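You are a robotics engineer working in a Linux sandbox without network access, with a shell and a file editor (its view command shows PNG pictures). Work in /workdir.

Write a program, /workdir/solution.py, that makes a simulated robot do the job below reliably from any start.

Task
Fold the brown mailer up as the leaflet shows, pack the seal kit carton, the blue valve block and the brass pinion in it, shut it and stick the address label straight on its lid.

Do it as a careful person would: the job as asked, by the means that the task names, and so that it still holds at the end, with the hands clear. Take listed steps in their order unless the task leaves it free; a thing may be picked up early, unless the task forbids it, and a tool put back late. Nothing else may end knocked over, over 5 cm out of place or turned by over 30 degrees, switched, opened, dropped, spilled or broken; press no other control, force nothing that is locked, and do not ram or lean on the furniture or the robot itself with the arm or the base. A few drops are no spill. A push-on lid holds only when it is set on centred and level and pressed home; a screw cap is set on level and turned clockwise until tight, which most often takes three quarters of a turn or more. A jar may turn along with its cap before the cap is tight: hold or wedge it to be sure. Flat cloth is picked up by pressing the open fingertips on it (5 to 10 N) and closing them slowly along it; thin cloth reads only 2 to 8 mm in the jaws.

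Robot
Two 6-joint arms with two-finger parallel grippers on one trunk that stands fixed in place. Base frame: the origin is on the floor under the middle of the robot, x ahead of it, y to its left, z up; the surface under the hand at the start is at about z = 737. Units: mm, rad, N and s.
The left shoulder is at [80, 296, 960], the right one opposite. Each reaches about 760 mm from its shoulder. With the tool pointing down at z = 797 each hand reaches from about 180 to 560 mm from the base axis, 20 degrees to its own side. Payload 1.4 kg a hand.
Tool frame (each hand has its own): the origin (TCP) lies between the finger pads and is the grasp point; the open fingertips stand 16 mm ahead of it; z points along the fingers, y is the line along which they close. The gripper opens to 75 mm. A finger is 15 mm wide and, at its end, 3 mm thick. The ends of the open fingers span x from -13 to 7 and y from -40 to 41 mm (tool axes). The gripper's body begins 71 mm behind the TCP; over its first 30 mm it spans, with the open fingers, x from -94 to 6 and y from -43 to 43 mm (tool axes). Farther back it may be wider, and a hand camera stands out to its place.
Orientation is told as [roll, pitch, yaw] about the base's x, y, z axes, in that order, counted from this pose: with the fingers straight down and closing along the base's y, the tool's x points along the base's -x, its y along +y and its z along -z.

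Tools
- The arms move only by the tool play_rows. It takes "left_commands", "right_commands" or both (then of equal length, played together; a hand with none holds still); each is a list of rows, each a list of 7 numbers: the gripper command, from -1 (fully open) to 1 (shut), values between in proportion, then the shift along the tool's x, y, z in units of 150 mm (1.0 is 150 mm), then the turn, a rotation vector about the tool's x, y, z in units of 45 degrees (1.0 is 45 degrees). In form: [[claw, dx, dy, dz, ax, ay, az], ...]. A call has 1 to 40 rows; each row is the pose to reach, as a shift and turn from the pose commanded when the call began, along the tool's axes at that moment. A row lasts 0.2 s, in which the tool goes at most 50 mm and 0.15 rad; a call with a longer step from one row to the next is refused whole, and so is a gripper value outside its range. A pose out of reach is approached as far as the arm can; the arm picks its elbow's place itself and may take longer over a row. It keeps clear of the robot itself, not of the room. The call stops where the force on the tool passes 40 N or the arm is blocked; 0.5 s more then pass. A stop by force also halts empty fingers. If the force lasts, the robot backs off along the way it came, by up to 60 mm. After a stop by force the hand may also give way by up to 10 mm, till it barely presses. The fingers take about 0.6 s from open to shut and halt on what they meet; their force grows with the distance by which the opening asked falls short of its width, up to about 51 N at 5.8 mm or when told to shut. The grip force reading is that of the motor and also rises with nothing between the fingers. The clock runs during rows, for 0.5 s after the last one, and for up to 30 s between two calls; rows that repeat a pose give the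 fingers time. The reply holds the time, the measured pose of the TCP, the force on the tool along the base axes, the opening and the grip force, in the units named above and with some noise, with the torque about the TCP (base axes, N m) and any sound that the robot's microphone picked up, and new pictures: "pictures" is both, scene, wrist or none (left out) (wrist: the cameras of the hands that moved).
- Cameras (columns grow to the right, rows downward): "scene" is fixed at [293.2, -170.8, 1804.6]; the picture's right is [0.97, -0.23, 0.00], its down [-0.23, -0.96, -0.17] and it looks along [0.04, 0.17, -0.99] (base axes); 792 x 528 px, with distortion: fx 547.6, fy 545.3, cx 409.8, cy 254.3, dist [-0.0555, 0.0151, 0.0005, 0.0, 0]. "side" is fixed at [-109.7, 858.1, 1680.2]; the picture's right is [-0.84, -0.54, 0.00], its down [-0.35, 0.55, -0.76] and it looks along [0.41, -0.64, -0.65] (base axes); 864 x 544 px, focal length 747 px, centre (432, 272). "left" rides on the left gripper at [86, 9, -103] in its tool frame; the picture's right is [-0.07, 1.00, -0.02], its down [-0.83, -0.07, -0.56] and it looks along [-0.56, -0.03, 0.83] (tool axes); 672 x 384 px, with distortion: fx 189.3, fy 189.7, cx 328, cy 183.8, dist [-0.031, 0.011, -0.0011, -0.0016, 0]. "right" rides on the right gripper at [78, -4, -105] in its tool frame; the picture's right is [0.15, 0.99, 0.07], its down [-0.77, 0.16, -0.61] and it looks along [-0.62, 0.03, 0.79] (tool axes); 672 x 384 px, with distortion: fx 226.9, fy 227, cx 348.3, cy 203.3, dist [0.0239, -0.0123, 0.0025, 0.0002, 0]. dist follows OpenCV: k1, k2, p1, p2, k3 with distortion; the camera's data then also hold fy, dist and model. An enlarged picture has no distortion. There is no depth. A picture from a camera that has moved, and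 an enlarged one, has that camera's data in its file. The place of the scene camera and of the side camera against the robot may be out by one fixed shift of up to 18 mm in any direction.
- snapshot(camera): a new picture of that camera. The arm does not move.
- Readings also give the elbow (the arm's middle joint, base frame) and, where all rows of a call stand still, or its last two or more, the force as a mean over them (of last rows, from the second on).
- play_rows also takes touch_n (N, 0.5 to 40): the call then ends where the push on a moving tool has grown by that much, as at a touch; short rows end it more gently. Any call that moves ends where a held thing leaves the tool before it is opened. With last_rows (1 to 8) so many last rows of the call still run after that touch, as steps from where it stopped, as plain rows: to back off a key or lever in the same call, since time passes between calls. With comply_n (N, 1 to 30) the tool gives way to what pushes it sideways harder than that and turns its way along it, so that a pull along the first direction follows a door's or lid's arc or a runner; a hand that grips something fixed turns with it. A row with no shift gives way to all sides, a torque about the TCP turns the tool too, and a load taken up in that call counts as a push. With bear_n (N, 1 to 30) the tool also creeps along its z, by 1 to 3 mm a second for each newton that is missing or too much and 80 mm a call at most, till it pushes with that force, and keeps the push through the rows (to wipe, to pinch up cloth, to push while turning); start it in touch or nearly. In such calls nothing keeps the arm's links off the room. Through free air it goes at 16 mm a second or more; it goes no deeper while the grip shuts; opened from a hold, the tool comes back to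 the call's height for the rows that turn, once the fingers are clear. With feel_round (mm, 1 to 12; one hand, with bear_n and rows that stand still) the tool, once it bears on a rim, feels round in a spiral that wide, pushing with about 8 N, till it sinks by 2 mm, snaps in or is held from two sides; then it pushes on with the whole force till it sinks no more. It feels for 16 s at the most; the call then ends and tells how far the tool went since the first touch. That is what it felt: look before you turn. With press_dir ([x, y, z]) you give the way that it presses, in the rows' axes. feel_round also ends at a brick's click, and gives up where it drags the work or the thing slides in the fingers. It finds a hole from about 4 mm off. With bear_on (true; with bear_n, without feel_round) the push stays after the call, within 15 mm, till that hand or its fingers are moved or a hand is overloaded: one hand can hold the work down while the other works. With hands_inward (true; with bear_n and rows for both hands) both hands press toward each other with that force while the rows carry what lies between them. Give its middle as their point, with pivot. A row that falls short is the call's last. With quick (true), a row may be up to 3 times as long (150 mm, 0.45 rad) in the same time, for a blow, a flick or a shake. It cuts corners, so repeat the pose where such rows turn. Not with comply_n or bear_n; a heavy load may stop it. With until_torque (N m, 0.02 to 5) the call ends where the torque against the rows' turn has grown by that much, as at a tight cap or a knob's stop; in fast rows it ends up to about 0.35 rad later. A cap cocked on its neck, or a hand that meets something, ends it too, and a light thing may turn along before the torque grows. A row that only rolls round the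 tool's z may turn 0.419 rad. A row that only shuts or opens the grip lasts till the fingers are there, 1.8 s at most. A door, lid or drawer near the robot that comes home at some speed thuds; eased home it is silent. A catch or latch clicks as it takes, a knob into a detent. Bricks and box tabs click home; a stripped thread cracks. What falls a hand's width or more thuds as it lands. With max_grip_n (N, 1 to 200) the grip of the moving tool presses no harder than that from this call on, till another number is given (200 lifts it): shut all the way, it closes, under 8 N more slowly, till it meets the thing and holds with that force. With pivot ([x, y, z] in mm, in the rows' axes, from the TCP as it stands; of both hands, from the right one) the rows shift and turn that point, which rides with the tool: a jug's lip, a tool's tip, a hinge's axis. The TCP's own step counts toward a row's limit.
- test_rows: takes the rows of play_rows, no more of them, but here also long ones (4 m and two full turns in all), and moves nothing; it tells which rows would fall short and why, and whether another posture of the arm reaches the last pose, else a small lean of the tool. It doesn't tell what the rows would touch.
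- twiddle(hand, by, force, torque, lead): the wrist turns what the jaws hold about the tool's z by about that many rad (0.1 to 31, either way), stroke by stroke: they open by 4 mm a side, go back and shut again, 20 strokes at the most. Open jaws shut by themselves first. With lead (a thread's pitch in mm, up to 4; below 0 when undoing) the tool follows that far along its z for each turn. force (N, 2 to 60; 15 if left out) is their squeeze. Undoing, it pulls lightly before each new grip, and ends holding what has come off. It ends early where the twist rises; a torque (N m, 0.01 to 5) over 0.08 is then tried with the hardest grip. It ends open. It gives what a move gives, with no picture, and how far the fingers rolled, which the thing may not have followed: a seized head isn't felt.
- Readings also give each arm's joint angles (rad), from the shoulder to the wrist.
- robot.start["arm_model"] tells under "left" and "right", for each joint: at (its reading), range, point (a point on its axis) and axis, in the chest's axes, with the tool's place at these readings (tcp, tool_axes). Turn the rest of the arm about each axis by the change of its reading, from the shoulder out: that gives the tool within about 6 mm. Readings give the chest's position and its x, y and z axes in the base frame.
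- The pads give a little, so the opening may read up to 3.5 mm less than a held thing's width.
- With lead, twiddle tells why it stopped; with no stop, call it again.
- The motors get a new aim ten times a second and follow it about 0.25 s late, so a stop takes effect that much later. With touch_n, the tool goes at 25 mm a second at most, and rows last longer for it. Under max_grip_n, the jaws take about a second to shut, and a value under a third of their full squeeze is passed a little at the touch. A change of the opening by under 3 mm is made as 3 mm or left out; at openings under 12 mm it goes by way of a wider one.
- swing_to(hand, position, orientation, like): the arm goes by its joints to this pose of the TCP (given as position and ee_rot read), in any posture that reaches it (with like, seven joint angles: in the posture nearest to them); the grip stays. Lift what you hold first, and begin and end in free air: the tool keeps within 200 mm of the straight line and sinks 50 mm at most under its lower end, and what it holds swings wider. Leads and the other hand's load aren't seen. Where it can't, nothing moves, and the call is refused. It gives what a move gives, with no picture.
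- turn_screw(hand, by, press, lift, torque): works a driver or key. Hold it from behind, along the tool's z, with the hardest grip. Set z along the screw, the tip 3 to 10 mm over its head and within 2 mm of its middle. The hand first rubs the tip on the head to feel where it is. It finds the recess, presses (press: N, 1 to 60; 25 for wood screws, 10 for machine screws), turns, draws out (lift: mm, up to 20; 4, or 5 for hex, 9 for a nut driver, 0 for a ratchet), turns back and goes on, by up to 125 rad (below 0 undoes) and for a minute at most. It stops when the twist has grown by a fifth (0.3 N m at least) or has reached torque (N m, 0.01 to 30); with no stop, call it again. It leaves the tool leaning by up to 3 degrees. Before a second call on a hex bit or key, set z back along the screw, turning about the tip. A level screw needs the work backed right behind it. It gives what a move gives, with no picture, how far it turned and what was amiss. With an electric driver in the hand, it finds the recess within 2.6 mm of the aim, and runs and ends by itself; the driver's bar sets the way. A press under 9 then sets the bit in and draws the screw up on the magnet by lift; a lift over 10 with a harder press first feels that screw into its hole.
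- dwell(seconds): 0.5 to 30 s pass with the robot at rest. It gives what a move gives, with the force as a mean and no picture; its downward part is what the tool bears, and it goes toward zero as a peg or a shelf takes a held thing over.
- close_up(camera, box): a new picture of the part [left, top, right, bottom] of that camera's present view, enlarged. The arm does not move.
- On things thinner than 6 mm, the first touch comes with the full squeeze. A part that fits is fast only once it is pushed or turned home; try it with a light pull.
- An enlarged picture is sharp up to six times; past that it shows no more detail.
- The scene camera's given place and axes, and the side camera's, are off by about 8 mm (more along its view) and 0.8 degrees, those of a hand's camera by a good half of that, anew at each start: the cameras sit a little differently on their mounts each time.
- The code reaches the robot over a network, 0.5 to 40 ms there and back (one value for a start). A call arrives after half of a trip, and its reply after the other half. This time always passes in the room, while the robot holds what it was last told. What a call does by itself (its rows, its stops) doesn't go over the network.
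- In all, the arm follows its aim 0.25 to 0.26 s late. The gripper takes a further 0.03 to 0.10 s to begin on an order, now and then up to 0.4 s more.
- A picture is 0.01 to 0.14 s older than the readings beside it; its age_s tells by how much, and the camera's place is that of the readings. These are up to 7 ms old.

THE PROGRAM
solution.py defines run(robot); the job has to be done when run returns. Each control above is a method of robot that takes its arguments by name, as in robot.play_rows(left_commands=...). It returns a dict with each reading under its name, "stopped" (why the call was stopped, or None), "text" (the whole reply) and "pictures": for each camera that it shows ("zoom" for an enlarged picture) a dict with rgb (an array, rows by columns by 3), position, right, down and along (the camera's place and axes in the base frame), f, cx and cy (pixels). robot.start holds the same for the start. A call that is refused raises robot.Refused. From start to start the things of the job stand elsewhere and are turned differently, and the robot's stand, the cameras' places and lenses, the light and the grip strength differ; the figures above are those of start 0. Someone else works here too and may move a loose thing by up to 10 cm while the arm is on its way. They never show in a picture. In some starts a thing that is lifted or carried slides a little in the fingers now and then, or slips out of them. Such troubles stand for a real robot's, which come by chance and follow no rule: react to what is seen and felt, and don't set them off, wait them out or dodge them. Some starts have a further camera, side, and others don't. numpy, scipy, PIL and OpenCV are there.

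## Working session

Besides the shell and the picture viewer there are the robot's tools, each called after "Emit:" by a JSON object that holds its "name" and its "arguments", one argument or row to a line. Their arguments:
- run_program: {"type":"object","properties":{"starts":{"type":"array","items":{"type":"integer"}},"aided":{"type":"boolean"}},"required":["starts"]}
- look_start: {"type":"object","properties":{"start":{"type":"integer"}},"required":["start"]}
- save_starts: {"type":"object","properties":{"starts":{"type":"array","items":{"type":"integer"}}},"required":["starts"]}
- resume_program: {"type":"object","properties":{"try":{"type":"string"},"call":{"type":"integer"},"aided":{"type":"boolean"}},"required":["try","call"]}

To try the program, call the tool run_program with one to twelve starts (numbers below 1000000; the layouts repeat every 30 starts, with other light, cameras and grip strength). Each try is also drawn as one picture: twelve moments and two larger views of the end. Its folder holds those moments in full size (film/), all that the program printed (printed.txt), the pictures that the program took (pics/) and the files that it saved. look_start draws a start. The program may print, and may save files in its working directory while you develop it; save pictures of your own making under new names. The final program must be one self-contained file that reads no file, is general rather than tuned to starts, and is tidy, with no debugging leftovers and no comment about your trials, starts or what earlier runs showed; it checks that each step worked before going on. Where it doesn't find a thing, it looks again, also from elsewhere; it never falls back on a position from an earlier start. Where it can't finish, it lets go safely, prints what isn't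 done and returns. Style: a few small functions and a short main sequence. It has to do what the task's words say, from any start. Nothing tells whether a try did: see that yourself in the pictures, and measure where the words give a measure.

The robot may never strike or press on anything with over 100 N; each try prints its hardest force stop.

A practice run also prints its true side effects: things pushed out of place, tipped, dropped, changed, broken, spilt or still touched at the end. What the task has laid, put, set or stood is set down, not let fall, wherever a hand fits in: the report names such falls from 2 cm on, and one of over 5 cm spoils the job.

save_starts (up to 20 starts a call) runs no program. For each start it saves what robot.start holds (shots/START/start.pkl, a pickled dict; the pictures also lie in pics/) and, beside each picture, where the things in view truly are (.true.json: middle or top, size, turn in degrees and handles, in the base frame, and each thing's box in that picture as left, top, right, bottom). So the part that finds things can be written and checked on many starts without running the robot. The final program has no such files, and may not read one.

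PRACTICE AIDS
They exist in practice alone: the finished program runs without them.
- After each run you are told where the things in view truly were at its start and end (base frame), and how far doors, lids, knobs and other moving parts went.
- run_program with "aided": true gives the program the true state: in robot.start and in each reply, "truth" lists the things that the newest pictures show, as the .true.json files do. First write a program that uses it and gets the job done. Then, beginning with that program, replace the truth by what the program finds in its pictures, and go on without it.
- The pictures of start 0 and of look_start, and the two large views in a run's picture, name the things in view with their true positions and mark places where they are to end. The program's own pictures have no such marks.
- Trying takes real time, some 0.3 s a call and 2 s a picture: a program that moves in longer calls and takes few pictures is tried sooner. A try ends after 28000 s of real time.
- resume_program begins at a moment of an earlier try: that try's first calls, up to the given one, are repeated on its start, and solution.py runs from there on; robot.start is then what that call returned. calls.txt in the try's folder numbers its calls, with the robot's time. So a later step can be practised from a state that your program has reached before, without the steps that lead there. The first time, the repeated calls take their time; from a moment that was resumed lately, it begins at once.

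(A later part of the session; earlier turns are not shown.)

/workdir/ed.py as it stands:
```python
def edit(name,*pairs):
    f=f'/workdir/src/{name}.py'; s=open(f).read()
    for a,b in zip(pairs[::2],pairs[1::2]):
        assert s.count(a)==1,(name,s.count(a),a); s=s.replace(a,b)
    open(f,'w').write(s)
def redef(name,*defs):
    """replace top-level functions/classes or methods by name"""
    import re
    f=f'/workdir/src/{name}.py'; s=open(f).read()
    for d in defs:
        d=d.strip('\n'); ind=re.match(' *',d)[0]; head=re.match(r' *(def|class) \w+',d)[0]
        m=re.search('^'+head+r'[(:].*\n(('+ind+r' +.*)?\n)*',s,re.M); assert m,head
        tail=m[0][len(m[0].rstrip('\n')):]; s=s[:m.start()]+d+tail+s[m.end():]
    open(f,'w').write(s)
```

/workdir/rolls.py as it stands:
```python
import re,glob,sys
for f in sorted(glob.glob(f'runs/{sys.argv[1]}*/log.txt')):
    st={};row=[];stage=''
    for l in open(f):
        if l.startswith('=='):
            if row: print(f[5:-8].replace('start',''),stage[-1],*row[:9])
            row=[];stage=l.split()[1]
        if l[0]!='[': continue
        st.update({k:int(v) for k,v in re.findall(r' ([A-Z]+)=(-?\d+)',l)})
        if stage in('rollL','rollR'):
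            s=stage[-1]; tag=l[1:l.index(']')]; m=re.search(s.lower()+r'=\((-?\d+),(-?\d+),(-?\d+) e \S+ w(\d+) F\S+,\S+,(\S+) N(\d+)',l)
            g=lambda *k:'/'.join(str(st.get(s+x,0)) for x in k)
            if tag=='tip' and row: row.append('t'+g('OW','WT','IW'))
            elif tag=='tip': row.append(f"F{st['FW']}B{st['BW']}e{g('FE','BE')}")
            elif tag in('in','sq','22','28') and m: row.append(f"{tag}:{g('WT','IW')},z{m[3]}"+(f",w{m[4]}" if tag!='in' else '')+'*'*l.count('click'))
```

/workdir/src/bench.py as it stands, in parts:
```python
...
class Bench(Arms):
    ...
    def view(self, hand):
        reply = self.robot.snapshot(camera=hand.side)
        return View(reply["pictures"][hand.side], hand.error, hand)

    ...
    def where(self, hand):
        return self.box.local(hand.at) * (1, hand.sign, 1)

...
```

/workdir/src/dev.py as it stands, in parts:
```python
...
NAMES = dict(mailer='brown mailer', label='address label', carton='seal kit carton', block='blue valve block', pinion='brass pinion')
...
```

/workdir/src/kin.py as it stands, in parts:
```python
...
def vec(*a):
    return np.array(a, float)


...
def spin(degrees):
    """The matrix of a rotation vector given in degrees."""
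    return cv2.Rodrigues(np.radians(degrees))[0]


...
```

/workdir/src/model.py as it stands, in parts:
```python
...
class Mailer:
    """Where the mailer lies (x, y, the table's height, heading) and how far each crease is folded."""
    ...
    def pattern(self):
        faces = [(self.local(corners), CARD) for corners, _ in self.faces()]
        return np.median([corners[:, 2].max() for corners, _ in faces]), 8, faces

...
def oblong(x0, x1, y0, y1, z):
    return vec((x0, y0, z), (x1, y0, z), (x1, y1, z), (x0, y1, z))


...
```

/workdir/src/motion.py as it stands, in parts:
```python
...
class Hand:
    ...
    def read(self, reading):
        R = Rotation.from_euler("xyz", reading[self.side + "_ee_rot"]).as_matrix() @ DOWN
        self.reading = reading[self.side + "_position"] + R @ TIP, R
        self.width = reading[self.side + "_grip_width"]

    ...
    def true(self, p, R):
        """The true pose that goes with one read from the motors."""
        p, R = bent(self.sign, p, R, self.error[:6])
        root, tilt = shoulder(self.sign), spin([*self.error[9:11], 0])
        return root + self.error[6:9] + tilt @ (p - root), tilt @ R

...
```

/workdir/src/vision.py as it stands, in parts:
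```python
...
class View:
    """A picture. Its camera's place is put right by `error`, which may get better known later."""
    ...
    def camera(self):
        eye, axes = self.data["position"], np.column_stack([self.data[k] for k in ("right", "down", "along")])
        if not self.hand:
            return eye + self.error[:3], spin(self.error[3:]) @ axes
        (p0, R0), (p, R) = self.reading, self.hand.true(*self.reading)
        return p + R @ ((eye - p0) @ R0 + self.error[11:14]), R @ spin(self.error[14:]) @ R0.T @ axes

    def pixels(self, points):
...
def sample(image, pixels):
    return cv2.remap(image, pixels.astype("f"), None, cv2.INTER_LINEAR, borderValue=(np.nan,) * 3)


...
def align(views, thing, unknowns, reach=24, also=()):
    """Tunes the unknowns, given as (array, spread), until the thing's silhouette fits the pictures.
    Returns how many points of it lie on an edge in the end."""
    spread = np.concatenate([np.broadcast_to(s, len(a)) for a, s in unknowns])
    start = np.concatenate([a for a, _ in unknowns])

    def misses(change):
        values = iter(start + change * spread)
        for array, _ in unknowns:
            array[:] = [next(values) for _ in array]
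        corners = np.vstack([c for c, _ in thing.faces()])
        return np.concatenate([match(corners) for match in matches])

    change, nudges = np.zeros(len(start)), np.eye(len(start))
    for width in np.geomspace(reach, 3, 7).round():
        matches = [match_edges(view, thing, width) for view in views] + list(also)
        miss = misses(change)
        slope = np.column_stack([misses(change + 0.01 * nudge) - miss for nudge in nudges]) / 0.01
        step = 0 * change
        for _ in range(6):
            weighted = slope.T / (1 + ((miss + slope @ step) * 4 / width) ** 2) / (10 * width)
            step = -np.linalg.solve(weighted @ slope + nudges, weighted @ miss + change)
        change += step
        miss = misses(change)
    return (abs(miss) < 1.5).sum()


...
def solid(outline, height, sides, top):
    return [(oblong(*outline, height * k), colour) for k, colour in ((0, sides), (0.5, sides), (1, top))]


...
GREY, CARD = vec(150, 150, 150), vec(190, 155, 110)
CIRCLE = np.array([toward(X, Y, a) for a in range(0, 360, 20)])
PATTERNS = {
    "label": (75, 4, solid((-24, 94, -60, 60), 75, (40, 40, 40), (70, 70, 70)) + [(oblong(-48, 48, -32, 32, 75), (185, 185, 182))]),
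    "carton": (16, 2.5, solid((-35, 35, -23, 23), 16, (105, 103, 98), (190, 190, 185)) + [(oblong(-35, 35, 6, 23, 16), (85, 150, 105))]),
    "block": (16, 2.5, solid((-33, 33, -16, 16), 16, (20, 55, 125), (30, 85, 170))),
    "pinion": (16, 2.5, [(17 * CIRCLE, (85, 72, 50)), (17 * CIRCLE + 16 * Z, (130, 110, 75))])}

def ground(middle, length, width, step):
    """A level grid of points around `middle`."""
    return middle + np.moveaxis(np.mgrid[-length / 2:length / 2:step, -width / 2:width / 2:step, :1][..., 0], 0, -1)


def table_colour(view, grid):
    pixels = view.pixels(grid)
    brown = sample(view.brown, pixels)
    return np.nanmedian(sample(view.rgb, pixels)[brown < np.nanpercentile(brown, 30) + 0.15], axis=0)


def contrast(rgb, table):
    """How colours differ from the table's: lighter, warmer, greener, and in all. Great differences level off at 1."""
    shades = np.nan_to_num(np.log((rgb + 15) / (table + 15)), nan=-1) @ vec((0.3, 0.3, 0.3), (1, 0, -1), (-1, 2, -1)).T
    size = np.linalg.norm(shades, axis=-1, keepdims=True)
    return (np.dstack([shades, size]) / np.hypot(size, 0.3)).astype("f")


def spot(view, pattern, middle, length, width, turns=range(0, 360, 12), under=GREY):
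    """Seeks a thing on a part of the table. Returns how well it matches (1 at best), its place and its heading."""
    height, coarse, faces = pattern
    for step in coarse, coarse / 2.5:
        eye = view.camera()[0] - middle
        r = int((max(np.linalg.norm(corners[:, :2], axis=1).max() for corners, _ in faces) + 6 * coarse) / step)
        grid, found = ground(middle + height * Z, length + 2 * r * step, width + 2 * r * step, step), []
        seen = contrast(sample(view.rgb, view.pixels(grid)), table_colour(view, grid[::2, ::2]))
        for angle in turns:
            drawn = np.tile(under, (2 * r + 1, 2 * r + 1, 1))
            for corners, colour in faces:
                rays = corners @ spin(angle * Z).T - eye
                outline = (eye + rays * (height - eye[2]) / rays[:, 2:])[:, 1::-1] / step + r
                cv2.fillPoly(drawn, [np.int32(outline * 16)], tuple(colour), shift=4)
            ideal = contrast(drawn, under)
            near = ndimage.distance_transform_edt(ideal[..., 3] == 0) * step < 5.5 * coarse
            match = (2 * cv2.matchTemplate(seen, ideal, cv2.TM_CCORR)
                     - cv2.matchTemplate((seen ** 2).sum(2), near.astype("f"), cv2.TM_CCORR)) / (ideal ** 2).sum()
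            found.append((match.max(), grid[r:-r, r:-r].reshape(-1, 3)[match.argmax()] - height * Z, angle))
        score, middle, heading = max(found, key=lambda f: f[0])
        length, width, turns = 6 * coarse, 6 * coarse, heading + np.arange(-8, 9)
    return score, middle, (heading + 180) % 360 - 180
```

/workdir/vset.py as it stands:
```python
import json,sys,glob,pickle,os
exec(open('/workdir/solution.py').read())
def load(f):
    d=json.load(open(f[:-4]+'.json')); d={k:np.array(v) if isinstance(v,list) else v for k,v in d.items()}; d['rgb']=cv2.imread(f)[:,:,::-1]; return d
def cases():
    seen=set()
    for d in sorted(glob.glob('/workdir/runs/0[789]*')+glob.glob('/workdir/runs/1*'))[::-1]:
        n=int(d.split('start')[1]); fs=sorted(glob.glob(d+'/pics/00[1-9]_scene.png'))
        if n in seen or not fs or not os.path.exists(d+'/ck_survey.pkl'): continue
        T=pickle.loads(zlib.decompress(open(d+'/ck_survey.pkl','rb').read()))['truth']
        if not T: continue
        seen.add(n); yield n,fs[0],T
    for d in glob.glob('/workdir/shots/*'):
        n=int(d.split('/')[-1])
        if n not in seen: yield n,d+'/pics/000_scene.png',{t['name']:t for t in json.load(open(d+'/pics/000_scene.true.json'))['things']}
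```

View /workdir/pics/m.png

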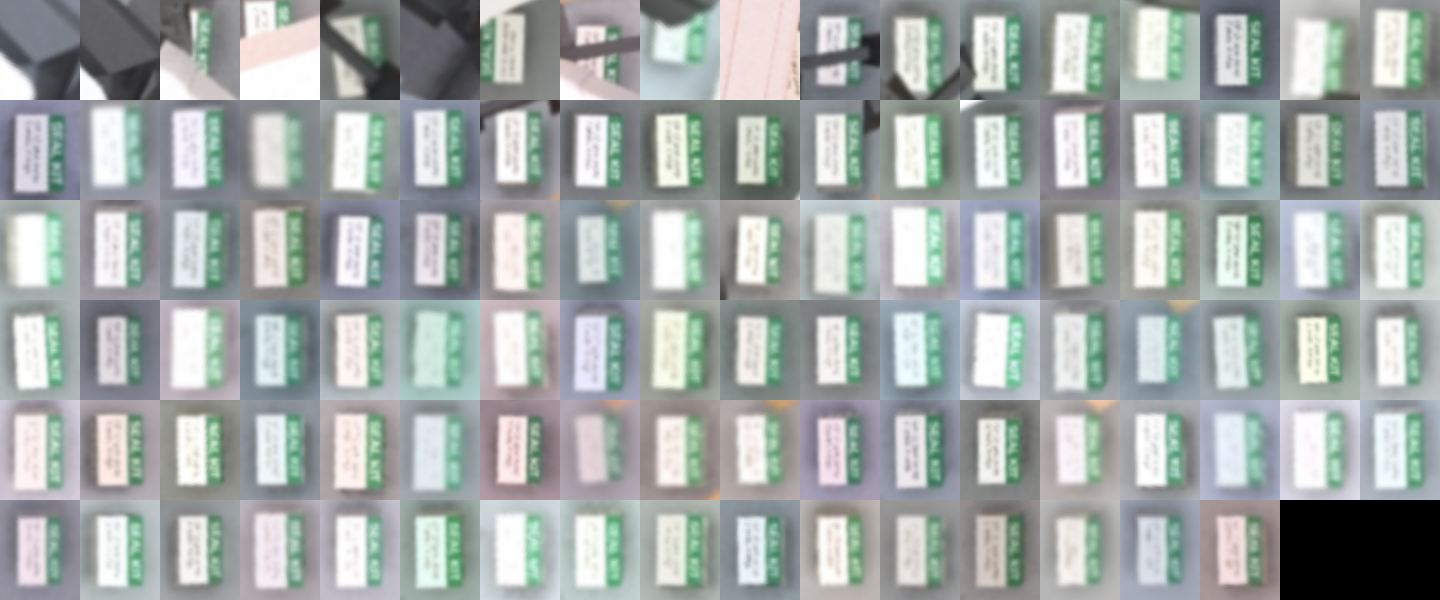

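```bash
cd /workdir && cat > t3.py <<'E'
exec(open('vset.py').read())
import warnings; warnings.simplefilter('ignore')
S=pickle.load(open('shifts.pkl','rb')); out={}
P=dict(PATTERNS); P['carton2']=(16, 2.5, solid((-35, 35, -23, 23), 16, (115, 113, 108), (205, 205, 200)) + [(oblong(-35, 35, 6, 23, 16), (85, 155, 110))])
P['label2']=(75, 4, solid((-24, 94, -60, 60), 75, (40, 40, 40), (75, 75, 75)) + [(oblong(-48, 48, -32, 32, 75), (195, 195, 192))])
def maps(view,pattern,middle,length,width,under=GREY):
    height,coarse,faces=pattern; step=coarse
    eye = view.camera()[0] - middle
    r = int((max(np.linalg.norm(corners[:, :2], axis=1).max() for corners, _ in faces) + 6 * coarse) / step)
    grid = ground(middle + height * Z, length + 2 * r * step, width + 2 * r * step, step)
    seen = contrast(sample(view.rgb, view.pixels(grid)), table_colour(view, grid[::2, ::2])); best=-9
    for angle in range(0,360,12) if len(faces)>2 else [0]:
        drawn = np.tile(under, (2 * r + 1, 2 * r + 1, 1))
        for corners, colour in faces:
            rays = corners @ spin(angle * Z).T - eye
            outline = (eye + rays * (height - eye[2]) / rays[:, 2:])[:, 1::-1] / step + r
            cv2.fillPoly(drawn, [np.int32(outline * 16)], tuple(colour), shift=4)
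        ideal = contrast(drawn, under)
        near = ndimage.distance_transform_edt(ideal[..., 3] == 0) * step < 5.5 * coarse
        c=cv2.matchTemplate(seen, ideal, cv2.TM_CCORR); e=cv2.matchTemplate((seen ** 2).sum(2), near.astype("f"), cv2.TM_CCORR); i=(ideal**2).sum()
        best=np.maximum(best,[(2*c-e)/i,2*c/(e+i)])
    return best,grid[r:-r,r:-r]
k=int(sys.argv[1])
for j,(n,f,T) in enumerate(cases()):
    if j%2!=k: continue
    v=View(load(f),S[n]); z=T['brown mailer']['centre'][2]-1.5
    for name,pat in P.items():
        t=T.get(NAMES[name.rstrip('2')])
        if not t or name=='carton': continue
        b,g=maps(v,pat,vec(450,50,z),640,1360); d=np.linalg.norm(g[...,:2]-t['centre'][:2],axis=-1)
        if (d<25).any(): out[n,name]=b[:,d<25].max(1),b[:,d>70].max(1),g[d>70][b[1,d>70].argmax()],'runs' in f,t['centre']
pickle.dump(out,open(f'/tmp/o{k}.pkl','wb'))
E
export OMP_NUM_THREADS=1; time (python3 t3.py 0 & python3 t3.py 1; wait); cat > t4.py <<'E'
import pickle,numpy as np
np.set_printoptions(precision=2,suppress=True,linewidth=200)
o={**pickle.load(open('/tmp/o0.pkl','rb')),**pickle.load(open('/tmp/o1.pkl','rb'))}
for name in sorted({k[1] for k in o}):
  for m in 0,1:
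    r=[(v[0][m],v[1][m],k[0],v[3]) for k,v in o.items() if k[1]==name]; a=np.array(r)
    print(name,m,'true(parked)',np.sort(a[a[:,3]>0,0])[:5],'true pct',np.percentile(a[:,0],[15,25,50]),'false',np.sort(a[:,1])[::-1][[0,1,2,3,5,10,40]],[int(x[2]) for x in r if x[3] and x[0]<x[1]+.1])
E
python3 t4.py
```

```text
block 0 true(parked) [0.5  0.53 0.54 0.55 0.57] true pct [0.48 0.57 0.68] false [0.38 0.33 0.32 0.31 0.31 0.28 0.25] []
block 1 true(parked) [0.79 0.8  0.8  0.81 0.82] true pct [0.78 0.82 0.85] false [0.62 0.61 0.6  0.6  0.59 0.59 0.56] []
carton2 0 true(parked) [0.5  0.52 0.54 0.55 0.57] true pct [0.39 0.53 0.66] false [0.32 0.31 0.3  0.3  0.29 0.28 0.26] []
carton2 1 true(parked) [0.73 0.74 0.78 0.79 0.79] true pct [0.73 0.78 0.83] false [0.6  0.6  0.59 0.59 0.58 0.58 0.56] []
label 0 true(parked) [0.38 0.41 0.41 0.44 0.44] true pct [0.42 0.45 0.51] false [0.41 0.41 0.4  0.4  0.38 0.37 0.33] [19]
label 1 true(parked) [0.7  0.71 0.72 0.73 0.73] true pct [0.72 0.74 0.76] false [0.73 0.71 0.71 0.7  0.7  0.69 0.67] [97, 95, 28, 26, 19, 15, 17, 73, 8, 2, 96, 92, 23, 66, 64, 4]
label2 0 true(parked) [0.42 0.45 0.46 0.48 0.48] true pct [0.46 0.48 0.54] false [0.41 0.4  0.4  0.4  0.38 0.37 0.32] []
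label2 1 true(parked) [0.71 0.72 0.74 0.74 0.75] true pct [0.73 0.75 0.77] false [0.73 0.71 0.7  0.7  0.69 0.68 0.66] [97, 28, 19, 15, 2, 96, 64]
pinion 0 true(parked) [0.2  0.24 0.32 0.36 0.39] true pct [0.22 0.39 0.6 ] false [0.41 0.4  0.4  0.37 0.36 0.34 0.27] [38, 8, 67]
pinion 1 true(parked) [0.69 0.71 0.71 0.71 0.72] true pct [0.69 0.74 0.82] false [0.7  0.69 0.69 0.69 0.68 0.67 0.64] [38, 0, 68, 67]
real	2m17.503s
user	4m29.009s
sys	0m1.718s
```

```bash
cd /workdir && cat > t5.py <<'E'
exec(open('vset.py').read())
o={**pickle.load(open('/tmp/o0.pkl','rb')),**pickle.load(open('/tmp/o1.pkl','rb'))}; S=pickle.load(open('shifts.pkl','rb')); F={n:f for n,f,T in cases()}
def crop(n,p,size,txt):
    v=View(load(F[n]),S[n]); im=np.ascontiguousarray(np.nan_to_num(sample(v.rgb,v.pixels(ground(vec(*p),size,size,size/100))))[99::-1,99::-1,::-1].astype(np.uint8)); cv2.putText(im,txt,(1,10),0,.35,(0,0,255)); cv2.putText(im,'%d,%d'%tuple(p[:2]),(1,96),0,.35,(0,0,255)); return im
rows=[]
for name,size in ('pinion',100),('label2',300):
    r=[(k[0],v) for k,v in o.items() if k[1]==name]
    t=sorted(r,key=lambda a:a[1][0][0]); t=[a for a in t if a[1][0][0]>.1]
    rows.append([crop(n,v[4],size,'%d %.2f'%(n,v[0][0])) for n,v in t[:15]])
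    if name=='pinion': rows.append([crop(n,v[4],size,'%d %.2f'%(n,v[0][0])) for n,v in t[15::4][:15]])
    rows.append([crop(n,v[2],size,'%d %.2f'%(n,v[1][0])) for n,v in sorted(r,key=lambda a:-a[1][1][0])[:15]])
cv2.imwrite('pics/m.png',np.vstack([np.hstack(r+[r[0]*0]*(15-len(r))) for r in rows]))
E
python3 t5.py
```

```text
(no output)
```

View /workdir/pics/m.png

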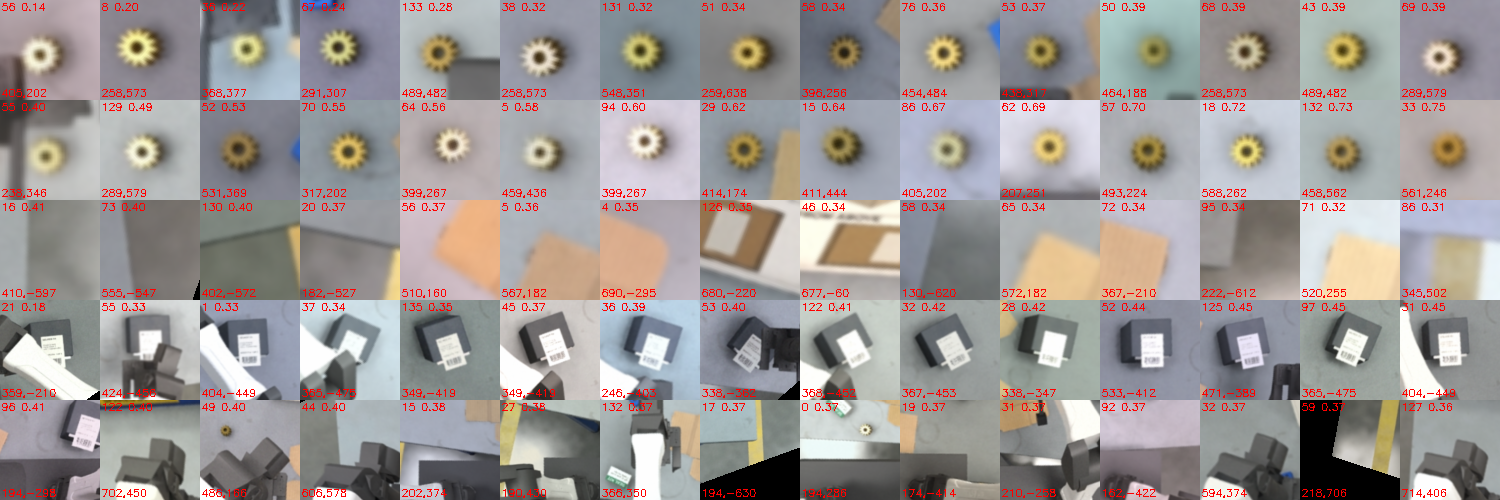

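```bash
cd /workdir && python3 - <<'E'
s=open('t3.py').read()
a=s.index('P=dict'); b=s.index('def maps')
s=s[:a]+'''P=dict(block=PATTERNS['block'],carton=(16, 2.5, solid((-35, 35, -23, 23), 16, (115, 113, 108), (205, 205, 200)) + [(oblong(-35, 35, 6, 23, 16), (85, 155, 110))]),
label=(75, 4, solid((-24, 94, -60, 60), 75, (45, 45, 48), (82, 82, 88)) + [(oblong(-48, 48, -32, 32, 75), (195, 195, 192))]),
pinion=(16,2.5,[(r*CIRCLE+z*Z,c) for r,z,c in ((17,0,(80,70,50)),(17,8,(80,70,50)),(14,16,(170,148,92)),(4,16,(80,70,50)))]))
'''+s[b:]
s=s.replace("for angle in range(0,360,12) if len(faces)>2 else [0]:","for angle,under in [(a,GREY*k) for a in (range(0,360,12 if coarse<3 else 8) if len(faces[0][0])==4 else [0]) for k in ((1,) if len(faces[0][0])==4 else (.75,1,1.3))]:")
s=s.replace("best=np.maximum(best,[(2*c-e)/i,2*c/(e+i)])","g=cv2.matchTemplate((seen ** 2).sum(2), (near&(ndimage.distance_transform_edt(ideal[..., 3] == 0)>2)).astype('f'), cv2.TM_CCORR); best=np.maximum(best,[(2*c-e)/i,(2*c-e-g)/i,(2*c-e-2*g)/i])")
s=s.replace(" or name=='carton'","")
open('t3.py','w').write(s)
E
export OMP_NUM_THREADS=1; time (python3 t3.py 0 & python3 t3.py 1; wait); sed -i 's/for m in 0,1:/for m in 0,1,2:/' t4.py; python3 t4.py
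```

```text
block 0 true(parked) [0.5  0.53 0.54 0.55 0.57] true pct [0.48 0.57 0.68] false [0.38 0.33 0.32 0.31 0.31 0.28 0.25] []
block 1 true(parked) [0.3  0.31 0.34 0.4  0.42] true pct [0.27 0.4  0.58] false [0.27 0.27 0.23 0.23 0.22 0.21 0.18] []
block 2 true(parked) [0.11 0.11 0.15 0.24 0.27] true pct [0.06 0.23 0.47] false [0.23 0.2  0.19 0.19 0.18 0.17 0.14] [38, 69, 8]
carton 0 true(parked) [0.5  0.52 0.54 0.55 0.57] true pct [0.39 0.53 0.66] false [0.32 0.31 0.3  0.3  0.29 0.28 0.26] []
carton 1 true(parked) [0.3  0.36 0.39 0.4  0.43] true pct [0.11 0.37 0.55] false [0.26 0.24 0.24 0.24 0.24 0.24 0.22] []
carton 2 true(parked) [0.12 0.21 0.25 0.25 0.29] true pct [-0.16  0.24  0.44] false [0.22 0.21 0.21 0.21 0.21 0.2  0.19] [25, 76, 71, 67, 7]
label 0 true(parked) [0.45 0.46 0.46 0.47 0.48] true pct [0.46 0.48 0.55] false [0.39 0.38 0.38 0.37 0.36 0.36 0.32] []
label 1 true(parked) [0.26 0.27 0.28 0.29 0.29] true pct [0.27 0.31 0.4 ] false [0.3  0.29 0.28 0.27 0.27 0.26 0.22] [22, 76, 29, 16]
label 2 true(parked) [0.08 0.12 0.13 0.14 0.14] true pct [0.12 0.17 0.27] false [0.29 0.29 0.26 0.25 0.23 0.22 0.18] [99, 25, 28, 26, 22, 19, 76, 73, 65, 100, 29, 23, 14, 64, 4, 16]
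pinion 0 true(parked) [0.3  0.31 0.34 0.39 0.4 ] true pct [0.29 0.4  0.6 ] false [0.43 0.41 0.39 0.39 0.38 0.36 0.29] [38, 8, 67]
pinion 1 true(parked) [0.03 0.08 0.12 0.15 0.18] true pct [-0.06  0.15  0.49] false [0.27 0.26 0.26 0.25 0.24 0.24 0.21] [38, 76, 8, 2, 68, 67, 16]
pinion 2 true(parked) [-0.24 -0.14 -0.14 -0.05 -0.04] true pct [-0.42 -0.08  0.36] false [0.25 0.25 0.24 0.23 0.22 0.21 0.18] [97, 38, 22, 76, 69, 73, 8, 2, 92, 68, 81, 67, 16]
real	2m32.642s
user	4m58.716s
sys	0m1.519s
```

```bash
cd /workdir && python3 - <<'E'
exec(open('/workdir/ed.py').read())
redef('vision','''
def spot(view, pattern, middle, length, width, turns=range(0, 360, 12)):
    """Seeks a thing on a part of the table. Returns how well it matches (1 at best), its place and its heading."""
    step = pattern[1]
    found = [matches(view, pattern, place, 6 * step, 6 * step, heading + np.arange(-8, 9, 2), step / 2.5)[0]
             for _, place, heading in matches(view, pattern, middle, length, width, turns, step)]
    score, place, heading = max(found, key=lambda f: f[0])
    return score, place, (heading + 180) % 360 - 180
''')
edit('vision','def spot(','''def matches(view, pattern, middle, length, width, turns, step):
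    """The few best of the places `step` mm apart, as (score, place, heading)."""
    (height, coarse, faces), eye = pattern, view.camera()[0] - middle
    r = int((max(np.linalg.norm(corners[:, :2], axis=1).max() for corners, _ in faces) + 6 * coarse) / step)
    grid = ground(middle + height * Z, length + 2 * r * step, width + 2 * r * step, step)
    seen, best, headings = contrast(sample(view.rgb, view.pixels(grid)), table_colour(view, grid[::2, ::2])), -np.inf, 0
    for angle in turns:
        drawn = np.tile(GREY, (2 * r + 1, 2 * r + 1, 1))
        for corners, colour in faces:
            rays = corners @ spin(angle * Z).T - eye
            outline = (eye + rays * (height - eye[2]) / rays[:, 2:])[:, 1::-1] / step + r
            cv2.fillPoly(drawn, [np.int32(outline * 16)], tuple(colour), shift=4)
        ideal = contrast(drawn, GREY)
        near = ndimage.distance_transform_edt(ideal[..., 3] == 0) * step < 5.5 * coarse
        score = (2 * cv2.matchTemplate(seen, ideal, cv2.TM_CCORR)
                 - cv2.matchTemplate((seen ** 2).sum(2), near.astype("f"), cv2.TM_CCORR)) / (ideal ** 2).sum()
        best, headings = np.maximum(score, best), np.where(score > best, angle, headings)
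    peaks = best == ndimage.maximum_filter(best, r)
    return sorted(zip(best[peaks], grid[r:-r, r:-r][peaks] - height * Z, headings[peaks]), key=lambda f: -f[0])[:12]


def spot(''',
'(40, 40, 40), (70, 70, 70)) + [(oblong(-48, 48, -32, 32, 75), (185, 185, 182))]','(45, 45, 48), (82, 82, 88)) + [(oblong(-48, 48, -32, 32, 75), (195, 195, 192))]',
'(105, 103, 98), (190, 190, 185)) + [(oblong(-35, 35, 6, 23, 16), (85, 150, 105))]','(115, 113, 108), (205, 205, 200)) + [(oblong(-35, 35, 6, 23, 16), (85, 155, 110))]',
'[(17 * CIRCLE, (85, 72, 50)), (17 * CIRCLE + 16 * Z, (130, 110, 75))])}','''[(r * CIRCLE + z * Z, colour) for r, z, colour in (
        (17, 0, (80, 70, 50)), (17, 8, (80, 70, 50)), (14, 16, (175, 152, 95)), (4, 16, (80, 70, 50)))])}''',
'''        return np.concatenate([match(corners) for match in matches])''','''        return np.concatenate([pair(corners) for pair in pairs])''',
'        matches = [match_edges','        pairs = [match_edges')
E
./mk; cat > t3.py <<'E'
exec(open('vset.py').read())
import warnings; warnings.simplefilter('ignore')
S=pickle.load(open('shifts.pkl','rb')); out={}
k=int(sys.argv[1])
for j,(n,f,T) in enumerate(cases()):
    if j%2!=k or n not in S: continue
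    v=View(load(f),S[n]); z=T['brown mailer']['centre'][2]-1.5
    for name in sys.argv[2:] or PATTERNS:
        t=T.get(NAMES[name]); pattern=PATTERNS.get(name) or Mailer(0,0,z,0).pattern(); step=pattern[1]
        if not t: continue
        found=[matches(v, pattern, place, 6 * step, 6 * step, heading + np.arange(-8, 9, 2), step / 2.5)[0] for _, place, heading in matches(v, pattern, vec(450,50,z),640,1360, range(0,360,12), step)]
        d=np.array([np.linalg.norm(f_[1][:2]-t['centre'][:2]) for f_ in found]); s=np.array([f_[0] for f_ in found])
        out[n,name]=[(s*(d<25)).max()],[(s*(d>25)).max()],found[(s*(d>25)).argmax()][1],'runs' in f,t['centre'],d.argmin()
pickle.dump(out,open(f'/tmp/o{k}.pkl','wb'))
E
export OMP_NUM_THREADS=1; time (python3 t3.py 0 & python3 t3.py 1; wait); sed -i 's/for m in 0,1,2:/for m in 0,:/' t4.py; echo "print([(k,int(v[5])) for k,v in o.items() if v[3] and v[5]>0])" >> t4.py; python3 t4.py
```

```text
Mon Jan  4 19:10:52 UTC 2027
block 0 true(parked) [0.63 0.67 0.69 0.7  0.71] true pct [0.61 0.7  0.76] false [0.5  0.39 0.34 0.32 0.31 0.29 0.23] []
carton 0 true(parked) [0.46 0.51 0.58 0.59 0.6 ] true pct [0.47 0.59 0.66] false [0.32 0.31 0.31 0.3  0.3  0.26 0.14] []
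label 0 true(parked) [0.62 0.64 0.66 0.66 0.67] true pct [0.64 0.69 0.73] false [0.69 0.53 0.51 0.5  0.43 0.39 0.32] []
pinion 0 true(parked) [0.4  0.52 0.52 0.53 0.54] true pct [0.39 0.57 0.66] false [0.35 0.35 0.34 0.29 0.27 0.26 0.18] []
[((8, 'pinion'), 2)]
real	4m11.795s
user	8m15.459s
sys	0m1.152s
```

```bash
cd /workdir && export OMP_NUM_THREADS=1; (python3 t3.py 0 mailer & python3 t3.py 1 mailer; wait); python3 t4.py; for d in runs/08[67]*; do echo ${d#runs/} $(grep -E '^  (cal|carton|block|pinion) ' $d/log.txt | grep -E 'cal|n-1' | sed -E 's/\[ +/[/g; s/ +/ /g; s/ cal [0-9]+ ([0-9]+) \[[^]]*\] \[\S+ \S+ (\S+) .*/ | \1 dz=\2/; s/ (.)[a-z]* .*err (\[.*\]).*/ \1\2/' | head -n 9 | tr -d '\n'); done
```

```text
mailer 0 true(parked) [0.62 0.64 0.67 0.69 0.69] true pct [0.54 0.64 0.77] false [0.43 0.43 0.33 0.32 0.27 0.21 0.07] []
[]
086_start0 | 13 dz=2.5 p[-4.4 -4.8] c[-4.6 -3.2] b[-2.4 -3. ] b[-4.8 -2.9] | 15 dz=0.7 c[-3.1 4.1] b[-4.9 -0.5] p[-3.8 2.9]
086_start18 | 13 dz=1.8 b[1.5 -1.2] c[0.5 -4.7] | 15 dz=1. c[-1.2 0.9] b[-2.2 0.4] p[-1.7 1.8]
086_start19 | 13 dz=2.7 c[-5.3 -6.1] b[-4.2 -1.1] p[-1.5 1.4] | 14 dz=1.9 c[-5.2 -0.3] b[2.2 2.2] p[-0. 0.3]
086_start20 | 13 dz=7.2 c[-0.7 -4.1] p[-0.8 -7.1] p[2.8 -2.8] p[1.3 -7.8] b[1.4 -9.6] | 14 dz=2.3 c[-7.7 1.7] b[-7.3 1.1]
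086_start22 | 13 dz=2.4 c[-0.6 0.5] | 15 dz=1.4 c[-1.9 2.4] b[0.3 -0.8] p[-1.2 0.1]
086_start23 | 13 dz=3.7 p[-1.3 -3.3] | 15 dz=-0.3 c[0. 2.1] c[-49.2 -58.6] c[2.8 -5.1] b[1.1 1.5] p[-2.6 5.4]
086_start25 | 13 dz=4.7 p[-0. -2.4] b[3. -0.9] | 15 dz=3.2
086_start26 | 13 dz=3.5 p[-4.4 -6.2] c[2.4 -5.1] b[5.1 -3.7] | 15 dz=2.5 c[-4.7 -1.2] b[-3.9 2.3] p[-9.6 3.2]
086_start27 | 13 dz=-0.2 b[-3.4 7.6] p[-4. -7.] | 15 dz=0.2 c[1.3 -0.7] b[3.5 1. ] p[1.8 2.1]
086_start28 | 13 dz=4.4 b[4.2 -0.9] p[-3.1 -4.6] c[0.9 -2.9] | 14 dz=1.4 c[1.1 -3.3] b[1.6 -1.8] b[30.4 15.5] b[2.9 -0.5]
086_start29 | 13 dz=5.2 c[0.6 -8.1] p[-3.3 -8.8] b[3.5 -16.4] | 15 dz=-1. c[-5. -0.3] b[-5.3 2.4] p[-9.2 6.9]
086_start38 | 13 dz=3.7 | 13 dz=4.2 c[2. -2.] b[4.9 0.7] p[4. 0.4]
087_start100 | 13 dz=5.5 p[-1.9 2.4] | 15 dz=3. c[1.9 -1.3] b[3.6 0.8] p[4.3 1.6]
087_start25 | 13 dz=3.5 p[-0.3 -3.3] | 15 dz=2.4 c[80.1 13.7] c[-3.9 -1.3] b[-1.4 3. ] b[-0.9 2.9] p[-3.5 2.1]
087_start86 | 13 dz=4.3 p[-6.4 -9.2] p[-6.4 -8.7] p[-6.4 -8.7] p[-6.4 -9.2] p[-5.4 -10. ] c[-3. -11.] | 15 dz=-1. c[-1.6 -0.4]
087_start91 | 13 dz=5.2 p[-2.4 -4.7] b[-2. -3.2] c[-2.5 -4. ] | 15 dz=3.5 c[3.9 -2.9] b[3.4 -0.5] p[4.4 2. ]
087_start92 | 13 dz=3.7 p[2.3 2.6] c[2. 2.4] b[5.5 -5.6] | 15 dz=0.7 c[-0.3 -3.4] b[3. -0.] p[0.6 2.1]
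087_start93 | 13 dz=2.6 c[-1.6 1.2] b[2.9 -5.9] | 15 dz=0.7 c[-0.5 -0. ] b[-0.1 1.2] p[-2.7 0.4]
087_start94 | 13 dz=1.7 p[-6.1 -3.8] c[-5. -4.6] b[-2.1 -0.9] | 15 dz=1.9 c[-0.9 3.1] b[0.2 1.2] p[-80.7 21.1] p[-80.7 20.1]
087_start95 | 13 dz=1.4 b[0.1 -1. ] c[4.3 -8.4] | 15 dz=-1.9 c[-3.3 1.9] b[-3.2 0.1] p[47. -33.9] p[2.5 1.6]
087_start96 | 13 dz=4.6 p[-5.3 -2.4] b[3.3 -0.7] | 15 dz=3.3 c[-6.7 1.2] b[-0.5 3.3] p[-3.5 4.3]
087_start97 | 13 dz=5.7 p[0.1 -6.4] c[7.6 -7.8] c[24.5 -105.9] c[24.5 -106.9]
087_start98 | 13 dz=7.4 c[-1. -4.9] | 13 dz=1.1
087_start99 | 13 dz=7.3 | 14 dz=2.3 c[3.2 4.8] b[-2.3 4.4] b[21.1 9.2] b[2.6 5.7] p[-5.5 3.3]
```

```bash
cd /workdir && awk '$2>518 && $2<538' runs/087_start98/calls.txt | tr '\n' ';'; python3 rolls.py 087; cat exp/peel.py; grep -h '^\[91\]' runs/087*/log.txt | sed 's/l=([^)]*)//' | cut -c1-120; python3 - <<'E'
import pickle
print([n for n in (8,38,128) if 'side' in pickle.load(open(f'/workdir/shots/{n}/start.pkl','rb'))['pictures']])
E
ls runs/087_start98/pics | head -8
```

```text
303 519.3 s play_rows;304 524.4 s play_rows;305 526.0 s play_rows;306 529.7 s play_rows;307 530.6 s play_rows;308 531.9 s play_rows;309 536.1 s play_rows;310 537.0 s play_rows;087_100 L F83B88e88/88 t25/12/11 in:90/70,z28 sq:70/110,z28,w9 22:80/100,z16,w9 28:82/98,z16,w9**
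087_100 R F88B91e88/88 t25/12/10 in:99/60,z25 sq:71/109,z28,w9 22:80/100,z24,w9**
087_25 L F84B88e89/88 t22/12/12 in:76/86,z25 sq:70/110,z26,w9 22:80/100,z16,w10**
087_25 R F88B88e87/86 t28/11/10 in:99/62,z26 sq:72/108,z28,w8 22:79/101,z23,w9 28:89/91,z17,w9**
087_86 L F84B89e87/88 t25/11/10 in:91/69,z27 sq:78/103,z29,w9 22:80/100,z26,w9**
087_86 R F87B89e89/90 t26/11/10 in:99/61,z26 sq:76/104,z29,w8 22:80/100,z26,w9**
087_91 L F83B88e88/88 t23/13/12 in:93/69,z26 sq:70/110,z28,w8 22:81/100,z28,w9**
087_91 R F87B90e89/89 t26/13/11 in:99/60,z26 sq:71/109,z30,w8 22:81/99,z17,w9**
087_92 L F82B89e89/88 t24/11/10 in:67/95,z23 sq:67/113,z26,w9 22:67/113,z19,w9 28:70/110,z19,w9
087_92 R F88B89e88/89 t25/11/12 in:99/60,z27 sq:72/108,z30,w8 22:88/92,z18,w9**
087_93 L F85B88e89/88 t24/12/11 in:99/61,z27 sq:75/105,z31,w9 22:80/100,z23,w9**
087_93 R F88B90e91/89 t25/13/12 in:99/61,z25 sq:71/110,z28,w9 22:82/98,z17,w9**
087_94 L F82B88e88/88 t25/11/10 in:88/75,z26 sq:70/110,z28,w9 22:85/95,z17,w10**
087_94 R F88B90e89/91 t24/12/11 in:99/61,z25 sq:76/104,z29,w8 22:80/100,z22,w9**
087_95 L F82B89e88/88 t26/12/10 in:75/89,z27 sq:69/111,z27,w9 22:73/107,z18,w9 28:80/101,z17,w9
087_95 R F87B89e87/88 t25/12/11 in:99/60,z27 sq:75/105,z31,w9 22:80/100,z28,w9**
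087_96 L F84B87e88/87 t24/11/10 in:94/66,z25 sq:71/109,z27,w9 22:80/100,z22,w9**
087_96 R F88B89e89/89 t27/12/11 in:100/61,z28 sq:72/108,z31,w8 22:80/100,z27,w9**
087_99 L F84B89e90/88 t22/14/12 in:89/72,z26 sq:74/107,z28,w9 22:76/104,z24,w9 28:80/100,z18,w9**
087_99 R F88B89e88/86 t24/12/11 in:98/62,z26 sq:70/110,z26,w8 22:83/98,z16,w9**
def inhand(A):
    h = A.right; t = TRUTH['address label']; p, _ = gauge(t['centre'])
    log('VERDICT in hand', (p - h.at) @ h.axes, t['yaw'] + 90, t['tilt'])
def probe(A):
    A.park(); peel_label(A); h = A.right; inhand(A)
    A.swing(h, vec(380, -40, 900), spin(22 * Z) @ attitude(toward(X, -Z, 30), Y * A.label.camera_side)); A.robot.snapshot(camera='scene'); inhand(A)
    shot(A, 'held', A.box.local(h.at + 20 * X), 100, 'scene')
STAGES = STAGES[:1] + [('label', probe)]
[91] 425  r=(24,-107,38 e 4,1,1 w2 F2.1,-0.3,-7.6 N7) BW=88
[91] 445  r=(23,-107,39 e 5,1,-0 w2 F5.4,-0.1,-11.2 N9) box=403,-34,743,12,0 BW=88
[91] 613  r=(25,-107,39 e 3,0,-0 w2 F2.2,0.1,-8.2 N7) BW=89
[91] 438  r=(22,-105,40 e 5,-1,-1 w2 F5.9,0.3,-10.7 N11) box=421,-19,737,6,0 BW=88
[91] 514  r=(22,-107,39 e 6,1,-1 w2 F3.2,0.3,-8.8 N10) box=373,93,745,-4,0 BW=87
[91] 412  r=(26,-107,39 e 2,1,0 w2 F2.2,0.1,-7.7 N8) BW=88
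[91] 455  r=(24,-108,37 e 3,2,2 w2 F2.0,0.0,-6.8 N9) BW=88
[91] 452  r=(25,-106,39 e 2,-0,0 w2 F2.0,-0.2,-7.5 N9) BW=89
[91] 477  r=(23,-107,37 e 5,1,2 w2 F3.4,0.7,-8.2 N8) BW=87
[91] 505  r=(39,-108,46 e -11,2,-7 w2 F-4.4,-1.1,-7.6 N5) box=379,192,742,-20,0 BW=91
[91] 400  r=(26,-106,37 e 2,0,2 w2 F0.6,-0.4,-5.4 N7) BW=89
[8, 38, 128]
000_left.json
000_left.png
000_right.json
000_right.png
000_scene.json
000_scene.png
000_side.json
000_side.png
```

```bash
cd /workdir && for n in 086_start29 086_start22 087_start25 087_start95 087_start92 087_start98 087_start93; do echo $n $(sed -n '/^== bend/,/^== rollR/p' runs/$n/log.txt | grep -E '^==| FW=' | sed -E 's/^== (\w+).*/|\1/; s/^\[([^]]*)\].* FW=([0-9]+).*/\1:\2/' | sed -n '/^15[268]/,$p'); done; ./lg 087_start95 earL earR 200
```

```text
086_start29 152:143 156:146 158:150 over:152 bend done:88 |earL wall:84 |earR |bearR |bearL |rollL rollL done:88 |rollR
086_start22 152:142 156:146 158:149 bend done:86 |earL wall:84 |earR |bearR |bearL |rollL rollL done:88 |rollR
087_start25 152:142 156:146 158:150 bend done:87 |earL wall:84 |earR |bearR |bearL |rollL rollL done:86 |rollR
087_start95 152:140 156:146 158:149 bend done:87 |earL wall:84 |earR |bearR |bearL shift:82 |rollL rollL done:87 |rollR
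087_start92 152:140 156:145 158:148 bend done:85 |earL shift:82 |earR |bearR |bearL |rollL rollL done:88 |rollR
087_start98 152:138 156:142 158:146 bend done:84 |earL |earR |bearR |bearL |rollL shift:82 exc:79
087_start93 152:138 156:142 158:145 bend done:84 |earL |earR |bearR |bearL shift:82 hold:85 |rollL rollL done:88 |rollR
#### 087_start95
== earL call 192
 loc k11 0.90 [421. -1. -7.] err [1.3 -0.6 0.1] F=83
[wall] 307 r=(-71,-61,45 e -1,1,1 w2 F0,-0.4,-15.0 N15) box=418,0,751,-7,0 FW=84
[20] 312 l=(-80,144,45 e 6,-2,1 w24 F0.7,-0.6,-1.0 N7) LFE=14
[50] 313 l=(-74,136,46 e 9,-5,0 w41 F1.1,-1.0,-2.0 N9) LFE=41
[75] 314 l=(-68,125,46 e 7,-7,0 w50 F0.9,-1.2,-2.0 N5) LFE=69
[95] 315 l=(-65,113,46 e 5,-8,-0 w53 F1.0,-1.5,-2.4 N5) LFE=92
[120] 316 l=(-63,97,46 e 3,-9,0 w44 F0.4,-1.6,-1.5 N4) LFE=122
[145] 317 l=(-59,83,47 e -3,-7,-1 w28 F-0.2,-1.4,-1.2 N3) LFE=145
[160] 318 l=(-62,77,47 e -3,-7,-1 w18 F-0.1,-1.3,-1.3 N5) LFE=160
 loc k12 0.89 [424. -2. -8.] err [0.3 -0.9 -0.6] F=83 LFE=85
 stray 125
== earR call 207
```

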